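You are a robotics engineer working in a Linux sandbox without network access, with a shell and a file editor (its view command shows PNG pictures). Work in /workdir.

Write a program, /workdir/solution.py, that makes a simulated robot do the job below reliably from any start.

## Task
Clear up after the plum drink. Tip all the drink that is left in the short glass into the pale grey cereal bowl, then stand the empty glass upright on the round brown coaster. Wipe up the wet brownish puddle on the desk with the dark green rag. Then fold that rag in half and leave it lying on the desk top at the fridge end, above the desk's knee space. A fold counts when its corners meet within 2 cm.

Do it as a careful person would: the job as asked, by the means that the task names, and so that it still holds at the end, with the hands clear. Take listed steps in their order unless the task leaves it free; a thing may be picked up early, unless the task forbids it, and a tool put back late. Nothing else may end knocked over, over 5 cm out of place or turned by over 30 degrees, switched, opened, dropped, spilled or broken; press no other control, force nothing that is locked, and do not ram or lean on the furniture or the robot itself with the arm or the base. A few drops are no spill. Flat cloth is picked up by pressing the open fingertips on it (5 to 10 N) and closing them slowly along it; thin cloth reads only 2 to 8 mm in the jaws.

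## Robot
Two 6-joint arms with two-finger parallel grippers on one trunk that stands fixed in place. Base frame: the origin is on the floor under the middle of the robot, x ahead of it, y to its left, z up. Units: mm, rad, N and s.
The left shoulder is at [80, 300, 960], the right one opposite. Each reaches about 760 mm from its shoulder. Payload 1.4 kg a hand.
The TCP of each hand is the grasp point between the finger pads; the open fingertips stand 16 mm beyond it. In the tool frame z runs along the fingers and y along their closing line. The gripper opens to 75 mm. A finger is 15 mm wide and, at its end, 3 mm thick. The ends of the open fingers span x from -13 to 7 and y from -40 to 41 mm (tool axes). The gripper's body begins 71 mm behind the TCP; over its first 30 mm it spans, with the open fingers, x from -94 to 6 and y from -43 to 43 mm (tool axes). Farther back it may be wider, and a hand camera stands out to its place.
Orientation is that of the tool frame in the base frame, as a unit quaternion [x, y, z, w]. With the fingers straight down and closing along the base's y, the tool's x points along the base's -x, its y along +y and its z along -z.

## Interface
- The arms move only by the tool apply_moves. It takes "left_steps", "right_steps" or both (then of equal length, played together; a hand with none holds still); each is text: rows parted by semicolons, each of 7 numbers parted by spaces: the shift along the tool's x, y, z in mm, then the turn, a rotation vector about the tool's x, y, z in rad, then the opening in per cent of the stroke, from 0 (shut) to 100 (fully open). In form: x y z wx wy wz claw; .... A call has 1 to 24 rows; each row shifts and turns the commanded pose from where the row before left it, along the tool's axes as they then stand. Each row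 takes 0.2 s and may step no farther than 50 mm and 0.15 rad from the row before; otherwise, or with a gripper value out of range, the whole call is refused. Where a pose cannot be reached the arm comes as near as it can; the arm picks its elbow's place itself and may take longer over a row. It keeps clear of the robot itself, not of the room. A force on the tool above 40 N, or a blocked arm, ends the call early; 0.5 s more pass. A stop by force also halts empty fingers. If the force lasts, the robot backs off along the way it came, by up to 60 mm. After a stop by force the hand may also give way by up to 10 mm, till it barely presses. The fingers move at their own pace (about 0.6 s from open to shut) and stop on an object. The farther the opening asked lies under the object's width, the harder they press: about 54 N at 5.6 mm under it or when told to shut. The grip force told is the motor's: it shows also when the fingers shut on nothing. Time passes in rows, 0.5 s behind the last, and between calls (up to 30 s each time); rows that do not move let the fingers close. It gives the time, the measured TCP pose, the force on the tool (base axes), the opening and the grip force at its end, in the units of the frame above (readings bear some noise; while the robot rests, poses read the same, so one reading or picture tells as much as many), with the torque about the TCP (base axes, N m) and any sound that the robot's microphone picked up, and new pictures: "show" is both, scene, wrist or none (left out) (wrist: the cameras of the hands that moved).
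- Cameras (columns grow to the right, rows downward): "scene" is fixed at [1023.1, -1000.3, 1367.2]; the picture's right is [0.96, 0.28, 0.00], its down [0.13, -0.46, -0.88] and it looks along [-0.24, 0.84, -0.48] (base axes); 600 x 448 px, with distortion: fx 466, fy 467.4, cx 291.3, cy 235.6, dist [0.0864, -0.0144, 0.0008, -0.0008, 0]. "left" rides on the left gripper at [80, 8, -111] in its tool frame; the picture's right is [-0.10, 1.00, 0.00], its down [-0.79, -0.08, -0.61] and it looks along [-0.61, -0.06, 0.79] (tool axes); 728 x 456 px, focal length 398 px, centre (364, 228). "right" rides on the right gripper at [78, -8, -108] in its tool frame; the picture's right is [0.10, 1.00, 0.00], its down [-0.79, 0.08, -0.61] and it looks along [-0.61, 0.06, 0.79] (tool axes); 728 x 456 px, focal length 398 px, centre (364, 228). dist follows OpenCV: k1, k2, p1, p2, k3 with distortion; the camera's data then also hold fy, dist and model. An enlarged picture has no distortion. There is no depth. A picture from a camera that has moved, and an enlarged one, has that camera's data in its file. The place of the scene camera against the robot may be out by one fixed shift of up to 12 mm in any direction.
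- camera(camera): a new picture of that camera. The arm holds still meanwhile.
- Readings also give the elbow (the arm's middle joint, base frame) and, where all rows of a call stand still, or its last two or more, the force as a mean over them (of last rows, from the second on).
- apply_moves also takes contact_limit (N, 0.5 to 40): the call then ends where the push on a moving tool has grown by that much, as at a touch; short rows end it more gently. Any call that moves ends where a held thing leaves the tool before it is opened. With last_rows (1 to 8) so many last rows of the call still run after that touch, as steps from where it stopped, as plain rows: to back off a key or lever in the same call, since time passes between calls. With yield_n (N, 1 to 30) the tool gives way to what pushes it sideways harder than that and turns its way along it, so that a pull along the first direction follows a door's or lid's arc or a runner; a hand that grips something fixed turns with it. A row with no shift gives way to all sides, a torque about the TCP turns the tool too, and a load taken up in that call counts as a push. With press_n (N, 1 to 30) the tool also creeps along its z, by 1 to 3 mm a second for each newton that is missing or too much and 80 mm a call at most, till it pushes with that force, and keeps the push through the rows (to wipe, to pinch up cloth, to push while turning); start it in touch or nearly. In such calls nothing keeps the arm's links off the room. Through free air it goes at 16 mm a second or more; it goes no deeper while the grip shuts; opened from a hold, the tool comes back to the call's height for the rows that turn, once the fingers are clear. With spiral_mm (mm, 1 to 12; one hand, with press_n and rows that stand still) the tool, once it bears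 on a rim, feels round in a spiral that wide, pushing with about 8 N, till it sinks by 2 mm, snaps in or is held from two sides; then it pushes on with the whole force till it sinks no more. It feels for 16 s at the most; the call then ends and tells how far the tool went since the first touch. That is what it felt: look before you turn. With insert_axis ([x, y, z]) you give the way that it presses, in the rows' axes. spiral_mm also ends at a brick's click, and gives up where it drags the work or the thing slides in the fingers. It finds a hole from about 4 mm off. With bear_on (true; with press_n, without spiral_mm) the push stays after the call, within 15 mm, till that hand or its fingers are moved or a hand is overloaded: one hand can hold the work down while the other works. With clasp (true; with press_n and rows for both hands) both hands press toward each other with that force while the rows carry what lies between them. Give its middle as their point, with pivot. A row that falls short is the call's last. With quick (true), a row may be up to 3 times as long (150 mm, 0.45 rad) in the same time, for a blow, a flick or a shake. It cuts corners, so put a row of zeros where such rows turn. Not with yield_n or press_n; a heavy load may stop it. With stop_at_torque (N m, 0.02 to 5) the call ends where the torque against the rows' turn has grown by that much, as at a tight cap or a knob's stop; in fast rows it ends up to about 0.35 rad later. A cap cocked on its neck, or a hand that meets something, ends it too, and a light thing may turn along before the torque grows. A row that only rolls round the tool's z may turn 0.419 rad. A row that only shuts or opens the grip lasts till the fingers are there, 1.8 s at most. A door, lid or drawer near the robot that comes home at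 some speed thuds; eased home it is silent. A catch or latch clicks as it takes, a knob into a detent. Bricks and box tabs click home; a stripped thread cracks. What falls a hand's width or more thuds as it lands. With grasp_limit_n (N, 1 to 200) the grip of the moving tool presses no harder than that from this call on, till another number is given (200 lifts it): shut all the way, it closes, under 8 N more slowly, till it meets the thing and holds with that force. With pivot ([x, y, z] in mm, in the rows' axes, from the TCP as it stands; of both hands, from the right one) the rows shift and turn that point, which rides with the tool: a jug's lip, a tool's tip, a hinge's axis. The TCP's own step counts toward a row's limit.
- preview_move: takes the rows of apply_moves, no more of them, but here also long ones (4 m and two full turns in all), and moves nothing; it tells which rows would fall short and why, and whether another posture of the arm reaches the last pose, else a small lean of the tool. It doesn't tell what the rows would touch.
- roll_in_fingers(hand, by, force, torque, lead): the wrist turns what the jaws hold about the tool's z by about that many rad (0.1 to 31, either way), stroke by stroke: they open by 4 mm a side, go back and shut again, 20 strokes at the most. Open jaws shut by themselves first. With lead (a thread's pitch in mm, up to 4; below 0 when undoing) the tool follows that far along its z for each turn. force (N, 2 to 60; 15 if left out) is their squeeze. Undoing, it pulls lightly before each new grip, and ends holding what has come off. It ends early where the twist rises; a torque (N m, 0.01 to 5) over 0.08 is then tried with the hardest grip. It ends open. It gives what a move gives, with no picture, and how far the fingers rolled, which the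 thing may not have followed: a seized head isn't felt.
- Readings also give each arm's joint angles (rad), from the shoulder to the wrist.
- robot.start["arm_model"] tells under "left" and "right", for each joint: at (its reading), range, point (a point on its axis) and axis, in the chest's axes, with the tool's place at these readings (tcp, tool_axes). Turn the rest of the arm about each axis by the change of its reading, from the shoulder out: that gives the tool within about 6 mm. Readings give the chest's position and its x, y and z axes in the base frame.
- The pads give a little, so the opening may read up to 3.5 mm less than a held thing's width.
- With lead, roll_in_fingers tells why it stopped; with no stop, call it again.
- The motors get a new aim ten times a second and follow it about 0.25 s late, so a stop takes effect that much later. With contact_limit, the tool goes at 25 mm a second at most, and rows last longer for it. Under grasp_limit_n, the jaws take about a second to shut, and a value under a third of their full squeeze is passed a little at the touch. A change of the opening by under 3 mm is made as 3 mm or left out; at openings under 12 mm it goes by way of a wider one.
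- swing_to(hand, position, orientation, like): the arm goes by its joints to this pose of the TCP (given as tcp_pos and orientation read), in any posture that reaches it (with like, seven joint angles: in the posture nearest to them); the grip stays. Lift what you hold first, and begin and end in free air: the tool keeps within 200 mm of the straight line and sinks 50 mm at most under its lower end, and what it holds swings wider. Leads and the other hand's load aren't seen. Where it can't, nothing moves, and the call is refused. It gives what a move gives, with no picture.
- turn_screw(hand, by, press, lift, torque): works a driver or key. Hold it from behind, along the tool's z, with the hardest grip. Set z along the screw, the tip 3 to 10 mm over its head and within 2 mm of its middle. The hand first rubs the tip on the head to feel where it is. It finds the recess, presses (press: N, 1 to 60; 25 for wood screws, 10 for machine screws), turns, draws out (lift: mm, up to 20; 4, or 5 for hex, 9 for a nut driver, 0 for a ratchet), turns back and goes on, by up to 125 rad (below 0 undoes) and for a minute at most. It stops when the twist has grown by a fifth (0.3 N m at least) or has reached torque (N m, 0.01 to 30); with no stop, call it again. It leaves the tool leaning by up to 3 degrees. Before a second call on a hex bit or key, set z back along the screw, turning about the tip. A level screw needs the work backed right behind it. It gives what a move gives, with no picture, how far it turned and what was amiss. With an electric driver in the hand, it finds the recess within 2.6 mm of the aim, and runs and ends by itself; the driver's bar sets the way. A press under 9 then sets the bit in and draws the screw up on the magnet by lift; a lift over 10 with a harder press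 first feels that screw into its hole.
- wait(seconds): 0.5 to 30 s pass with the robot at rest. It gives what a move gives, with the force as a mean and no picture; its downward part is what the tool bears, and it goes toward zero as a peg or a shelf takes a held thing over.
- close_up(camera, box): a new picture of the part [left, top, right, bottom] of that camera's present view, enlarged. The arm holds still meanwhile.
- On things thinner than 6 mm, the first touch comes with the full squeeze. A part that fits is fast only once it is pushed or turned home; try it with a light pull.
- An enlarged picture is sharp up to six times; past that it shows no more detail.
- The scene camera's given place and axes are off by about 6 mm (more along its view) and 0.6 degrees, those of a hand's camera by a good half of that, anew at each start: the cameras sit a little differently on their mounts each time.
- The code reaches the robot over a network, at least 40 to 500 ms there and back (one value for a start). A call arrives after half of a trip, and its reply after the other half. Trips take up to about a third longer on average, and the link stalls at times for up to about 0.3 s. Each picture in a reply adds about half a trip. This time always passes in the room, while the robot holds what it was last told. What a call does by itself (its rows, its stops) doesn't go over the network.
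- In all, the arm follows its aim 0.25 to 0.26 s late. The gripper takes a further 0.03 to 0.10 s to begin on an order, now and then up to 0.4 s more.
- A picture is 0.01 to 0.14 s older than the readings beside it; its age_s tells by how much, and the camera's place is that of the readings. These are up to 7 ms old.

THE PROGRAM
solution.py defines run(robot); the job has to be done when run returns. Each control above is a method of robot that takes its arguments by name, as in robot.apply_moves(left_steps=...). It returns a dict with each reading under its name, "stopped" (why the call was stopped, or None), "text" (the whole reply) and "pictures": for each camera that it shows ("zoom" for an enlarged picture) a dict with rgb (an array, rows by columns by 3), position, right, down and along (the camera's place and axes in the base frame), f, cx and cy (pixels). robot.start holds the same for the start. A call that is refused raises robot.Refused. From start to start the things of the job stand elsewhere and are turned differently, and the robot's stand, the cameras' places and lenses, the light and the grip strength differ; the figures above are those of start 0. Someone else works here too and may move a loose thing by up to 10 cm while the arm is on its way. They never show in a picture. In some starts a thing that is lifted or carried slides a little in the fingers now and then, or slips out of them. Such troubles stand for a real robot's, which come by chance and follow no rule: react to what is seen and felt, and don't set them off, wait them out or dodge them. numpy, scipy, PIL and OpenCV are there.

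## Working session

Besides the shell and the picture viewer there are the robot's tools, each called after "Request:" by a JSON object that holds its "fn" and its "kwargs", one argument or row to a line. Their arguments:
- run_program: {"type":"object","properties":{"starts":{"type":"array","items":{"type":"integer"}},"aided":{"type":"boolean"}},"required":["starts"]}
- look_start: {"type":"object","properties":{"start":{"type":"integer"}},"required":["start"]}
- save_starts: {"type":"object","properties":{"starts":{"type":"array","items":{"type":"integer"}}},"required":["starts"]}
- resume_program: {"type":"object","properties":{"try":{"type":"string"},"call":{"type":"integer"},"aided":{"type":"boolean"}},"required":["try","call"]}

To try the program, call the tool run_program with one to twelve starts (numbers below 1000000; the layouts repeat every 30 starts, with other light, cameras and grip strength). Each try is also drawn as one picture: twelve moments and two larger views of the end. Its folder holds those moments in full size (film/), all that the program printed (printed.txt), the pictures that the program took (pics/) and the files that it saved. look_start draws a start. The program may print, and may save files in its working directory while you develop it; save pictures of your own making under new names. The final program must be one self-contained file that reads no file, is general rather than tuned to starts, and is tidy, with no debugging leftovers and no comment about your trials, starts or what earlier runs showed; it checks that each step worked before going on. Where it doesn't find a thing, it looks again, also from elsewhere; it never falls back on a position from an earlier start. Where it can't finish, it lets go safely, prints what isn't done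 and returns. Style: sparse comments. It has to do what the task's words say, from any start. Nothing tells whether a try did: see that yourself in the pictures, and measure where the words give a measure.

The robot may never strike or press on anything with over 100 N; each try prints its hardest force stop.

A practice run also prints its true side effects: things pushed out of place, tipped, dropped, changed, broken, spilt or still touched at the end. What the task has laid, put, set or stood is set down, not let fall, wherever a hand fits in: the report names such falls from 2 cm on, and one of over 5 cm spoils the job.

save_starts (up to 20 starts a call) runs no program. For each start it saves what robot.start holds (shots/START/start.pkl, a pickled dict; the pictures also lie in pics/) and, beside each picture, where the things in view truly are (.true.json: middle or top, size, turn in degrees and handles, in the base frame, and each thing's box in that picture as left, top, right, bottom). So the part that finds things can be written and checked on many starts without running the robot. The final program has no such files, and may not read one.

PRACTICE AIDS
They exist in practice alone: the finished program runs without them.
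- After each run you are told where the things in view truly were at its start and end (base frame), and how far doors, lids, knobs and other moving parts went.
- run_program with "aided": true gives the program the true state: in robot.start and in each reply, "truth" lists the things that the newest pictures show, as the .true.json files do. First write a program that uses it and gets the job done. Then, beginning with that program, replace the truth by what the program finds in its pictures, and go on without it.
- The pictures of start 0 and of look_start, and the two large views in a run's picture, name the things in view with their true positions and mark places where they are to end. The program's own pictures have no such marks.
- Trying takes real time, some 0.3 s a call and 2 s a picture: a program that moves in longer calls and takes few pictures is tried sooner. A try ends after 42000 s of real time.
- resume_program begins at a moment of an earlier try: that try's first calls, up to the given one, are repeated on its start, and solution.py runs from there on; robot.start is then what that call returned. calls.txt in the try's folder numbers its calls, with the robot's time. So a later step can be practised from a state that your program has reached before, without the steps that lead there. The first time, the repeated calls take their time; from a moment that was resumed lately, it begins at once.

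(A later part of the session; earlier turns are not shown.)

View /workdir/v/a.png

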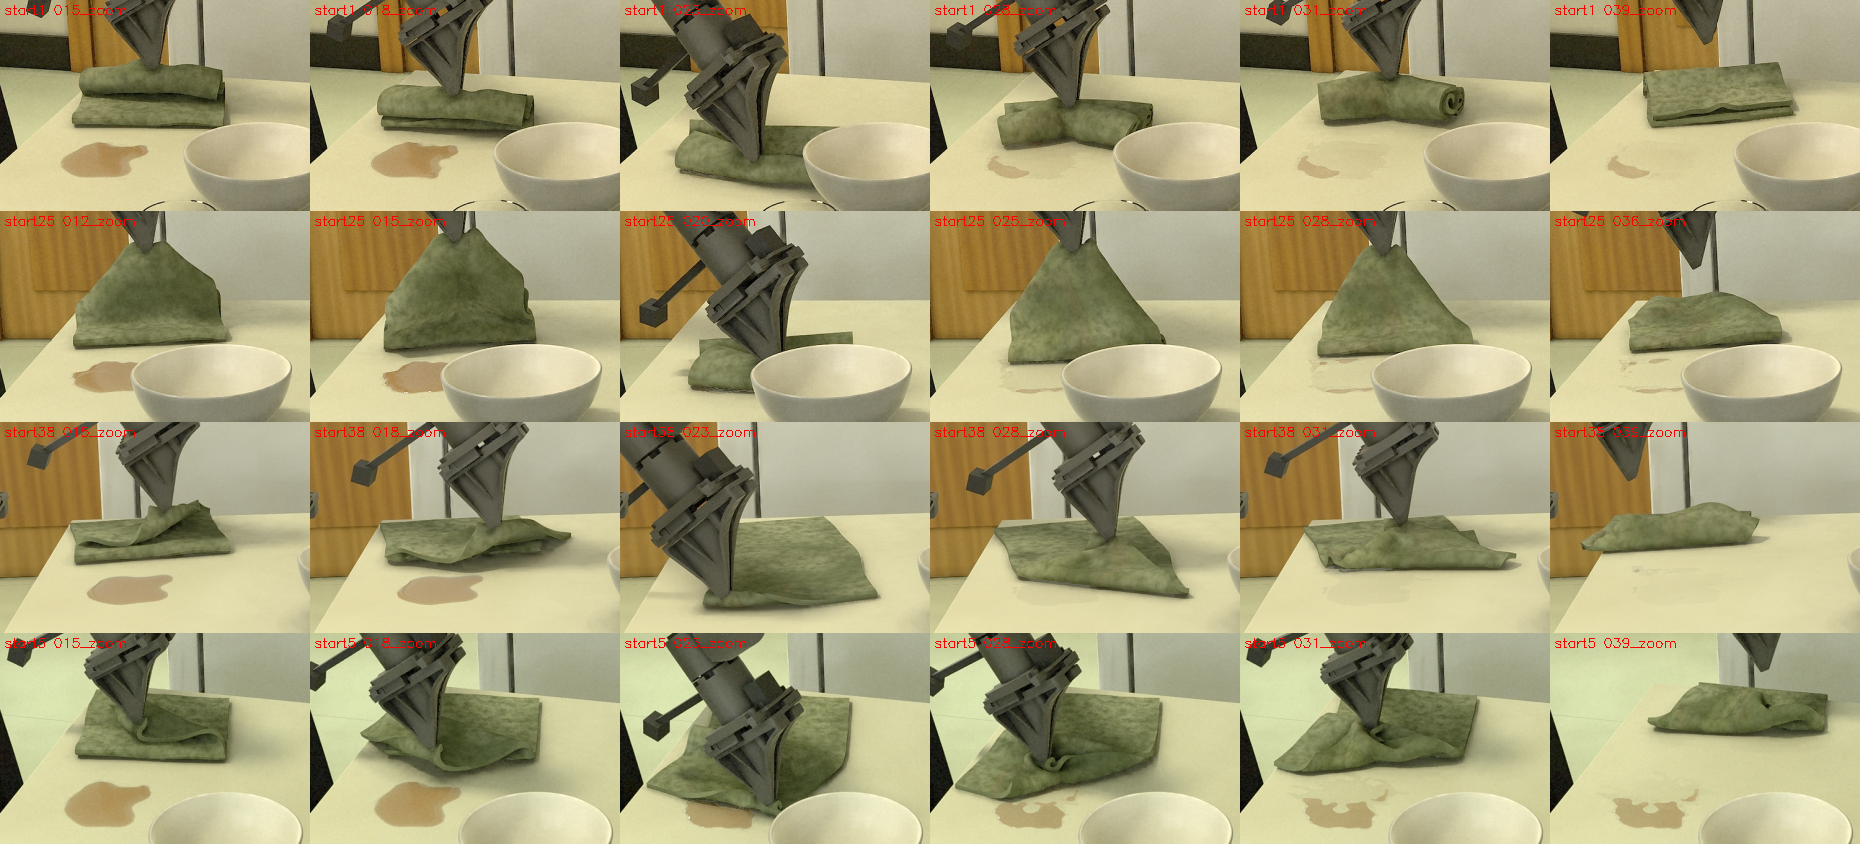

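```bash
cd /workdir; ls; cat src/a_base.py src/b_arm.py
```

```text
__pycache__
build.sh
cal
core.py
crop.py
dev.py
exp.py
kin.py
ld.py
mont.py
pics
runs
shots
show.py
solution.py
src
start0
t1.py
t10.py
t11.py
t12.py
t13.py
t14.py
t15.py
t16.py
t17.py
t2.py
t3.py
t4.py
t5.py
t6.py
t7.py
t8.py
t9.py
tab.py
v
vis.py
"""Pour the drink into the bowl, stand the glass on the coaster, wipe the puddle and fold the rag."""
import cv2
import numpy as np
from scipy.optimize import least_squares
from scipy.spatial.transform import Rotation

# Lengths are in mm. The arms are calibrated so that the desk top lies at DESK.
DESK = 780.0
HEIGHTS = {"glass": 72.0, "bowl": 68.8, "coaster": 4.7, "drink": 24.0}
RADII = {"glass": 32.9, "bowl": 73.3, "coaster": 50.2}
STROKE = 75.0
FINGERTIPS = np.array([[5.0, -40.4, 16.0], [5.0, 40.4, 16.0]])
UP = np.array([0.0, 0.0, 1.0])


class Unfinished(Exception):
    pass


def rot(v):
    return Rotation.from_rotvec(v).as_matrix()


def rotvec(R):
    return Rotation.from_matrix(R).as_rotvec()


def orthonormal(M):
    u, _, vt = np.linalg.svd(M)
    return u @ vt


def length(v):
    return np.linalg.norm(v, axis=-1)


def unit(v):
    return v / (length(v)[..., None] + 1e-12)


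def level(degrees):
    return np.array([np.cos(np.radians(degrees)), np.sin(np.radians(degrees)), 0.0])


def bearing(v):
    return np.degrees(np.arctan2(v[1], v[0]))


def at(point, height):
    return np.array([point[0], point[1], DESK + height])


def aim(heading, pitch, roll=0.0):
    """Tool axes for fingers that point along heading and pitch below the level, in degrees."""
    z = level(heading) * np.cos(np.radians(pitch)) - UP * np.sin(np.radians(pitch))
    y = level(heading + 90)
    return np.c_[np.cross(y, z), y, z] @ rot(UP * np.radians(roll))


def circle(radius, n):
    t = np.arange(n) * 2 * np.pi / n
    return radius * np.c_[np.cos(t), np.sin(t), np.zeros(n)]


class Arm:
    """One arm. Its poses are true ones: the readings corrected by the calibration in self.errors."""

    # joint offsets, base shift, camera shift and camera turn
    SPREAD = np.r_[np.radians([0.4, 0.3, 0.4, 3, 3, 3]), 10, 10, 10, 3.5, 3.5, 6, np.radians([0.35] * 3)]

    def __init__(self, robot, side):
        self.robot, self.side = robot, side
        start = robot.start
        model = start["arm_model"][side]
        chest, origin = np.array(start["chest axes"]).T, np.array(start["chest position"])
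        self.joints = [i for i, axis in enumerate(model["axis"]) if any(axis)]
        self.zero = np.array(model["at"])[self.joints]
        self.limits = np.array(model["range"])[self.joints].T
        self.points = np.array(model["point"])[self.joints] @ chest.T + origin
        self.axes = unit(np.array(model["axis"])[self.joints] @ chest.T)
        self.tcp = chest @ model["tcp"] + origin
        self.tool = orthonormal(chest @ np.array(model["tool_axes"]).T)
        self.errors = np.zeros(15)
        self.read(start)
        self.sent = self.raw
        self.claw = min(self.opening, STROKE)

    def read(self, reply):
        def value(name):
            return np.array(reply[f"{self.side}_{name}"], float)
        self.raw = value("tcp_pos"), Rotation.from_quat(value("orientation")).as_matrix()
        self.q = value("joint angles")[self.joints]
        self.opening, self.force = float(value("opening")), value("contact_force")

    def forward(self, q):
        R, t, points, axes = np.eye(3), np.zeros(3), [], []
        for point, axis, turn in zip(self.points, self.axes, rot(self.axes * (q - self.zero)[:, None])):
            points.append(R @ point + t)
            axes.append(R @ axis)
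            t, R = t + R @ (point - turn @ point), R @ turn
        return R @ self.tcp + t, R @ self.tool, np.array(points), np.array(axes)

    def solve(self, p, R, q=None, margin=0.03):
        """Joint readings for a true pose, and how far they fall short of it."""
        q = (self.q if q is None else q).copy()
        for _ in range(40):
            here, turned, points, axes = self.forward(q + self.errors[:6])
            miss = np.r_[p - self.errors[6:9] - here, 200 * rotvec(R @ turned.T)]
            J = np.vstack([np.cross(axes, here - points).T, 200 * axes.T])
            step = np.linalg.solve(J.T @ J + 30 * np.eye(6), J.T @ miss)
            last, q = q, np.clip(q + step / max(1, np.abs(step).max() / 0.4),
                                 self.limits[0] + margin, self.limits[1] - margin)
            if np.abs(q - last).max() < 1e-4:
                break
        return q, length(miss)

    def reaches(self, poses):
        q = self.q
        for p, R, *_ in poses:
            q, short = self.solve(p, R, q)
            if short > 2 or q[2] < 0.42:
                return False
        return True

    def correction(self, q, errors=None):
        """The turn and shift that take a pose as read to the true one."""
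        errors = self.errors if errors is None else errors
        read, true = self.forward(q), self.forward(q + errors[:6])
        turn = true[1] @ read[1].T
        return turn, true[0] + errors[6:9] - turn @ read[0]

    def true(self, raw):
        turn, shift = self.correction(self.q)
        return turn @ raw[0] + shift, turn @ raw[1]

    @property
    def pose(self):
        return self.true(self.raw)

    @property
    def target(self):
        return self.true(self.sent)

    def rows(self, poses, step, turn):
        """Rows through true poses (p, R) or (p, R, opening), each with the command that it ends at."""
        rows, q, (p, R), claw = [], self.q, self.sent, self.claw
        for goal, axes, *opening in poses:
            q = self.solve(goal, axes, q)[0]
            fix, shift = self.correction(q)
            way, spin = fix.T @ (goal - shift) - p, rotvec(R.T @ fix.T @ axes)
            n = int(max(length(way) / step, length(spin) / turn)) + 1
            claws = np.linspace(claw, opening[0] if opening else claw, n + 1)[1:]
            for claw in claws:
                row = np.r_[R.T @ way / n, spin / n, np.clip(100 * claw / STROKE, 0, 100)]
                p, R = p + way / n, R @ rot(spin / n)
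                rows.append((" ".join(f"{x:.4f}" for x in row), (p, R), claw))
        return rows

    def follow(self, poses, step=30.0, turn=0.1, rest=0, **options):
        return play({self: self.rows(poses, step, turn)}, rest, **options)

    def go(self, p, R, *opening, **options):
        return self.follow([(p, R, *opening)], **options)

    def settle(self, p, R, within=1.5, tries=3):
        """Make up for what friction and load leave between the command and the hand."""
        for _ in range(tries):
            here, axes = self.pose
            if length(p - here) < within and length(rotvec(R @ axes.T)) < 0.012 * within:
                break
            self.sent = self.raw
            self.go(p, R, step=10, rest=1)

    def look(self):
        return View(self.robot.camera(camera=self.side)["pictures"][self.side], self)


def play(plan, rest=0, **options):
    """Play the rows of one or both arms together. Gives the reason for a stop, or None."""
    count = max(map(len, plan.values())) + rest
    for arm, rows in plan.items():
        _, sent, claw = rows[-1] if rows else (None, arm.sent, arm.claw)
        rows += [(f"0 0 0 0 0 0 {np.clip(100 * claw / STROKE, 0, 100):.4f}", sent, claw)] * (count - len(rows))
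    for first in range(0, count, 24):
        parts = {arm: rows[first:first + 24] for arm, rows in plan.items()}
        steps = {f"{arm.side}_steps": ";".join(row[0] for row in rows) for arm, rows in parts.items()}
        reply = next(iter(plan)).robot.apply_moves(**steps, **options)
        stopped = reply["stopped"] or next((key for key in reply if "out of reach" in key), None)
        for arm, rows in parts.items():
            arm.read(reply)
            _, arm.sent, arm.claw = rows[-1]
            if stopped:
                arm.sent = arm.raw
        if stopped:
            return stopped
    return None
```

```bash
cd /workdir; cat src/c_view.py src/d_calib.py
```

```text
class View:
    """A hand camera's picture, with colours relative to those of the desk top."""

    def __init__(self, picture, arm):
        self.arm, self.q, self.raw, self.opening = arm, arm.q, arm.raw, arm.opening
        self.told = (np.array(picture["position"], float),
                     orthonormal(np.c_[picture["right"], picture["down"], picture["along"]]))
        self.f, self.centre = picture["f"], np.array([picture["cx"], picture["cy"]]) - 0.5
        self.rgb = cv2.GaussianBlur(picture["rgb"].astype(np.float32), (0, 0), 0.7) + 1
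        self.place()
        self.survey()

    def place(self, errors=None):
        errors = self.arm.errors if errors is None else errors
        turn, shift = self.arm.correction(self.q, errors)
        axes = turn @ self.told[1]
        self.origin, self.axes = turn @ self.told[0] + shift + axes @ errors[9:12], axes @ rot(errors[12:])
        self.tool = turn @ self.raw[0] + shift, turn @ self.raw[1]

    def survey(self):
        height, width = self.rgb.shape[:2]
        hand = np.zeros((height, width), np.uint8)
        for sign in (-1, 1):
            finger = np.array([(6, 0, 17), (6, 4, 17), (-13, 0, 17), (6, 25, -56), (-30, 25, -56), (-55, 0, -60)], float)
            finger[:, 1] = sign * (finger[:, 1] + self.opening / 2)
            cv2.fillConvexPoly(hand, cv2.convexHull(self.tool_px(finger).astype(np.int32)), 1)
        hand[int(self.tool_px(np.array([(6, 0, -56.0)]))[0, 1]) - 12:] = 1
        hand = cv2.dilate(hand, np.ones((5, 5) if self.arm.errors.any() else (31, 31)))
        hand[:3] = hand[:, :3] = hand[:, -3:] = 1
        self.free = 1 - hand.astype(np.float32)
        pixels = np.dstack(np.meshgrid(np.arange(width), np.arange(height)))
        self.ground = self.on(pixels, DESK)
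        x, y = self.ground[..., 0], self.ground[..., 1]
        self.near = (self.ray(pixels)[..., 2] < 0) & (np.abs(x - 730) < 350) & (np.abs(y + 80) < 520) & (hand == 0)
        colours = self.rgb[self.near] if self.near.any() else self.rgb.reshape(-1, 3)
        low, high = np.percentile(colours[:, 1], [70, 97])
        relative = self.rgb / np.median(colours[(colours[:, 1] >= low) & (colours[:, 1] <= high)], axis=0)
        self.light = relative[..., 1].copy()
        smooth = cv2.GaussianBlur(relative, (0, 0), 0.8)
        self.red, self.blue = (2 * (smooth[..., k] - smooth[..., 1]) / (smooth[..., k] + smooth[..., 1]) for k in (0, 2))

    def px(self, points):
        v = (points - self.origin) @ self.axes
        return self.f * v[..., :2] / np.maximum(v[..., 2:], 1) + self.centre

    def tool_px(self, points):
        return self.px(self.tool[0] + points @ self.tool[1].T)

    def ray(self, pixels):
        v = (pixels - self.centre) / self.f
        return np.concatenate([v, np.ones_like(v[..., :1])], axis=-1) @ self.axes.T

    def on(self, pixels, z):
        ray = self.ray(pixels)
        return self.origin + ray * (z - self.origin[2]) / np.minimum(ray[..., 2:], -1e-3)

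    def blobs(self, mask, least=40):
        n, labels, stats, _ = cv2.connectedComponentsWithStats((mask & self.near).astype(np.uint8))
        return [labels == k for k in range(1, n) if stats[k, cv2.CC_STAT_AREA] >= least]

    def outline(self, blob, height=0.0):
        """A blob's outline on a level plane, and which of its points are real edges and not cut-offs."""
        contours = cv2.findContours(blob.astype(np.uint8), cv2.RETR_EXTERNAL, cv2.CHAIN_APPROX_NONE)[0]
        pixels = max(contours, key=len)[:, 0]
        clear = cv2.erode(self.near.astype(np.uint8), np.ones((5, 5)))
        return self.on(pixels, DESK + height), clear[pixels[:, 1], pixels[:, 0]] > 0

    def lines(self):
        grey = cv2.GaussianBlur(self.light, (0, 0), 0.7)
        grey = np.clip(210 * grey, 0, 255).astype(np.uint8)
        found = cv2.createLineSegmentDetector(0, 0.8, 0.6, 1.0).detect(grey)[0]
        ends = np.zeros((0, 2, 2)) if found is None else found.reshape(-1, 2, 2)
        ends = ends[length(ends[:, 0] - ends[:, 1]) > 70]
        return ends[sample(self.free, ends.mean(axis=1, keepdims=True))[:, 0] > 0.5] if len(ends) else ends


def sample(image, pixels):
    return cv2.remap(image, pixels.astype(np.float32), None, cv2.INTER_LINEAR)


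def area_and_middle(outline):
    m = cv2.moments(outline[:, :2].astype(np.float32))
    return m["m00"], np.array([m["m10"], m["m01"]]) / max(m["m00"], 1e-6)


def ring_score(view, kind, centres, gap):
    """How well a level ring at each of these centres fits the rim of the glass, bowl or coaster."""
    ring = circle(RADII[kind], 48)
    pixels = view.px(centres[:, None] + ring)
    tangent = unit(np.roll(pixels, -1, axis=1) - np.roll(pixels, 1, axis=1))
    out = gap * np.dstack([-tangent[..., 1], tangent[..., 0]])

    def step(image):
        return sample(image, pixels - out) - sample(image, pixels + out)
    if kind == "glass":
        sides = np.minimum(sample(view.light, pixels - 1.6 * out), sample(view.light, pixels + 1.6 * out))
        fit = np.tanh((sides - sample(view.light, pixels)) / 0.12)
    elif kind == "bowl":
        far = unit(centres - view.origin)[:, :2] @ ring[:, :2].T > -10
        tinted = sample(view.blue, pixels - 2 * out) > 0.04
        fit = np.tanh(np.where(far, step(view.blue) / 0.08, tinted * step(view.light) / 0.15))
    else:
        fit = np.tanh(step(view.red) / 0.2) * (sample(view.blue, pixels - 2 * out) < -0.08)
    seen = sample(view.free, pixels) > 0.99
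    return (fit * seen).sum(axis=1) / np.maximum(seen.sum(axis=1), 0.7 * len(ring))


def grid(*spans):
    return np.stack(np.meshgrid(*[np.arange(-half, half + step / 2, step) for half, step in spans]), -1).reshape(-1, 3)


def fit_ring(view, kind, guesses, free_height):
    """The best centre for a rim among or near these guesses, and its score."""
    scores = np.concatenate([ring_score(view, kind, part, 2.2) for part in np.array_split(guesses, len(guesses) // 8000 + 1)])
    centre = guesses[scores.argmax()]
    for size, gap in ((1.5, 2.0), (0.6, 1.6), (0.25, 1.4)):
        along = unit(centre - view.origin)
        across = unit(np.cross(along, UP))
        if free_height:
            moves = grid((4 * size, size), (4 * size, size), (16 * size, 4 * size)) @ np.array([across, np.cross(along, across), along])
        else:
            moves = grid((6 * size, size), (8 * size, size), (0, 1)) @ np.array([across, np.cross(UP, across), UP])
        scores = ring_score(view, kind, centre + moves, gap)
        centre = centre + moves[scores.argmax()]
    return centre, scores.max()


def find_rim(view, kind, near=None, free_height=False):
    """The centre of the rim of the glass, bowl or coaster, or None."""
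    if kind == "bowl":
        seeds, moves = [(690, -150)], grid((230, 5), (350, 5), (0, 1))
    else:
        seeds = [outline.mean(axis=0) for outline, _ in brown_patches(view)[kind]] + ([] if near is None else [near])
        moves = grid((32, 2), (26, 2), (8 * free_height, 8)) if kind == "glass" else grid((45, 3), (45, 3), (0, 1))
    if not seeds:
        return None
    centre, score = fit_ring(view, kind, np.vstack([at(seed, HEIGHTS[kind]) + moves for seed in seeds]), free_height)
    view.score = score
    return centre if score > 0.5 else None


def brown_patches(view):
    """Outlines of the drink in the glass, of the coaster and of the puddle."""
    patches = {"glass": [], "coaster": [], "puddle": []}
    grain = view.light / cv2.GaussianBlur(view.light, (0, 0), 2.5)
    for blob in view.blobs(view.red > 0.105, least=100):
        core = cv2.erode(blob.astype(np.uint8), np.ones((5, 5))) > 0
        if core.sum() < 20:
            continue
        red, blue, light = (np.median(channel[core]) for channel in (view.red, view.blue, view.light))
        if light < 0.45 and red > 0.22 and blue > -0.85 * red:
            patches["glass"].append(view.outline(blob, HEIGHTS["drink"]))
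        elif red > 0.235 and np.std(grain[core]) > 0.035:
            patches["coaster"].append(view.outline(blob, HEIGHTS["coaster"]))
        elif light > 0.3 and blue < -0.6 * red:
            patches["puddle"].append(view.outline(blob))
    return patches


def find_patch(view, kind):
    """The middle of a brown patch, if all of it is in view."""
    whole = [(*area_and_middle(outline), outline[0, 2]) for outline, real in brown_patches(view)[kind] if real.mean() > 0.97]
    area, middle, z = max(whole, key=lambda found: found[0], default=(0, None, 0))
    return np.r_[middle, z] if area > 1000 else None


def fingertip_pixels(views):
    """Where the two open fingertips show. They alone stay dark in all the views."""
    light = np.sort([view.light for view in views], axis=0)[-2]
    expected = views[0].tool_px(FINGERTIPS)
    tips = []
    for u, v in expected.astype(int):
        window = cv2.resize(light[v - 40:v + 50, u - 45:u + 45], None, fx=4, fy=4, interpolation=cv2.INTER_CUBIC)
        limit = (np.percentile(window, 5) + np.percentile(window, 60)) / 2
        _, labels = cv2.connectedComponents((window < limit).astype(np.uint8))
        finger = np.argwhere(labels == np.bincount(labels[-1][labels[-1] > 0], minlength=2).argmax())
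        if not len(finger):
            raise Unfinished("a hand camera does not show the fingertips")
        end = finger[finger[:, 0] <= finger[:, 0].min() + 6]
        tips.append((np.array([end[:, 1].mean(), end[:, 0].min()]) + 0.5) / 4 - 0.5 + [u - 45, v - 40])
    return np.array(tips)


def sightings(view, rough):
    """What a view shows: (thing, height, pixel, its tolerance, distance or None)."""
    found = []
    for name in ("puddle", "coaster", "glass") if rough else ("puddle",):
        spot = find_patch(view, name)
        if spot is not None:
            found.append((name, spot, view.px(spot), 4.0 if name == "glass" else 1.0, None))
    for name in () if rough else RADII:
        spot = find_rim(view, name, free_height=True)
        if spot is not None:
            found.append((name, at(spot, HEIGHTS[name]), view.px(spot), 1.0, length(spot - view.origin)))
    return found


def calibrate(views, lock=None):
    """Fit the arms' errors to the fingertips, the room's straight edges and the things seen in several views."""
    arms = list(views)
    every = [view for arm in arms for view in views[arm]]
    tips = {arm: fingertip_pixels(views[arm]) for arm in arms}
    lines = [view.lines() for view in every]
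    count = 15 * len(arms)

    def misfit(x, tolerance):
        errors = dict(zip(arms, x[:count].reshape(-1, 15) * Arm.SPREAD))
        spots = {name: mark + np.r_[shift, 0] for (name, mark), shift in zip(marks.items(), x[count:].reshape(-1, 2))}
        if lock: spots.update({k: np.r_[v[:2], spots[k][2]] for k, v in lock.items() if k in spots})
        terms = []
        for view, ends, things in zip(every, lines, seen):
            view.place(errors[view.arm])
            normals = unit(np.cross(view.ray(ends[:, 0]), view.ray(ends[:, 1])))
            skew = normals[np.arange(len(ends)), np.abs(normals).argmin(axis=1)]
            terms.append(skew * length(ends[:, 0] - ends[:, 1]))
            for name, _, pixel, slack, distance in things:
                terms.append((view.px(spots[name]) - pixel) / slack)
                if distance:
                    terms.append([(length(spots[name] - view.origin) / distance - 1) / 0.012])
        terms = np.concatenate(terms) / tolerance
        terms = np.sign(terms) * np.sqrt(2 * np.log1p(terms ** 2 / 2)) * min(tolerance, 2)
        ends = [(views[arm][0].tool_px(FINGERTIPS) - tips[arm]).ravel() / TIPW for arm in arms]
        return np.concatenate([terms, *ends, x[:count]])

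    for rough, tolerances in ((True, (30, 8, 2)), (False, (4, 1))):
        seen = [sightings(view, rough) for view in every]
        flat = [thing for things in seen for thing in things]
        marks = {name: np.median([thing[1] for thing in flat if thing[0] == name], axis=0) for name, *_ in flat}
        x = np.concatenate([arm.errors / Arm.SPREAD for arm in arms] + [np.zeros(2 * len(marks))])
        for tolerance in tolerances:
            x = least_squares(misfit, x, args=(tolerance,), max_nfev=10).x
        for arm, errors in zip(arms, x[:count].reshape(-1, 15) * Arm.SPREAD):
            arm.errors = errors
        for view in every:
            view.place()
            view.survey()
    return marks, x[count:], tips, flat
TIPW = 0.8
```

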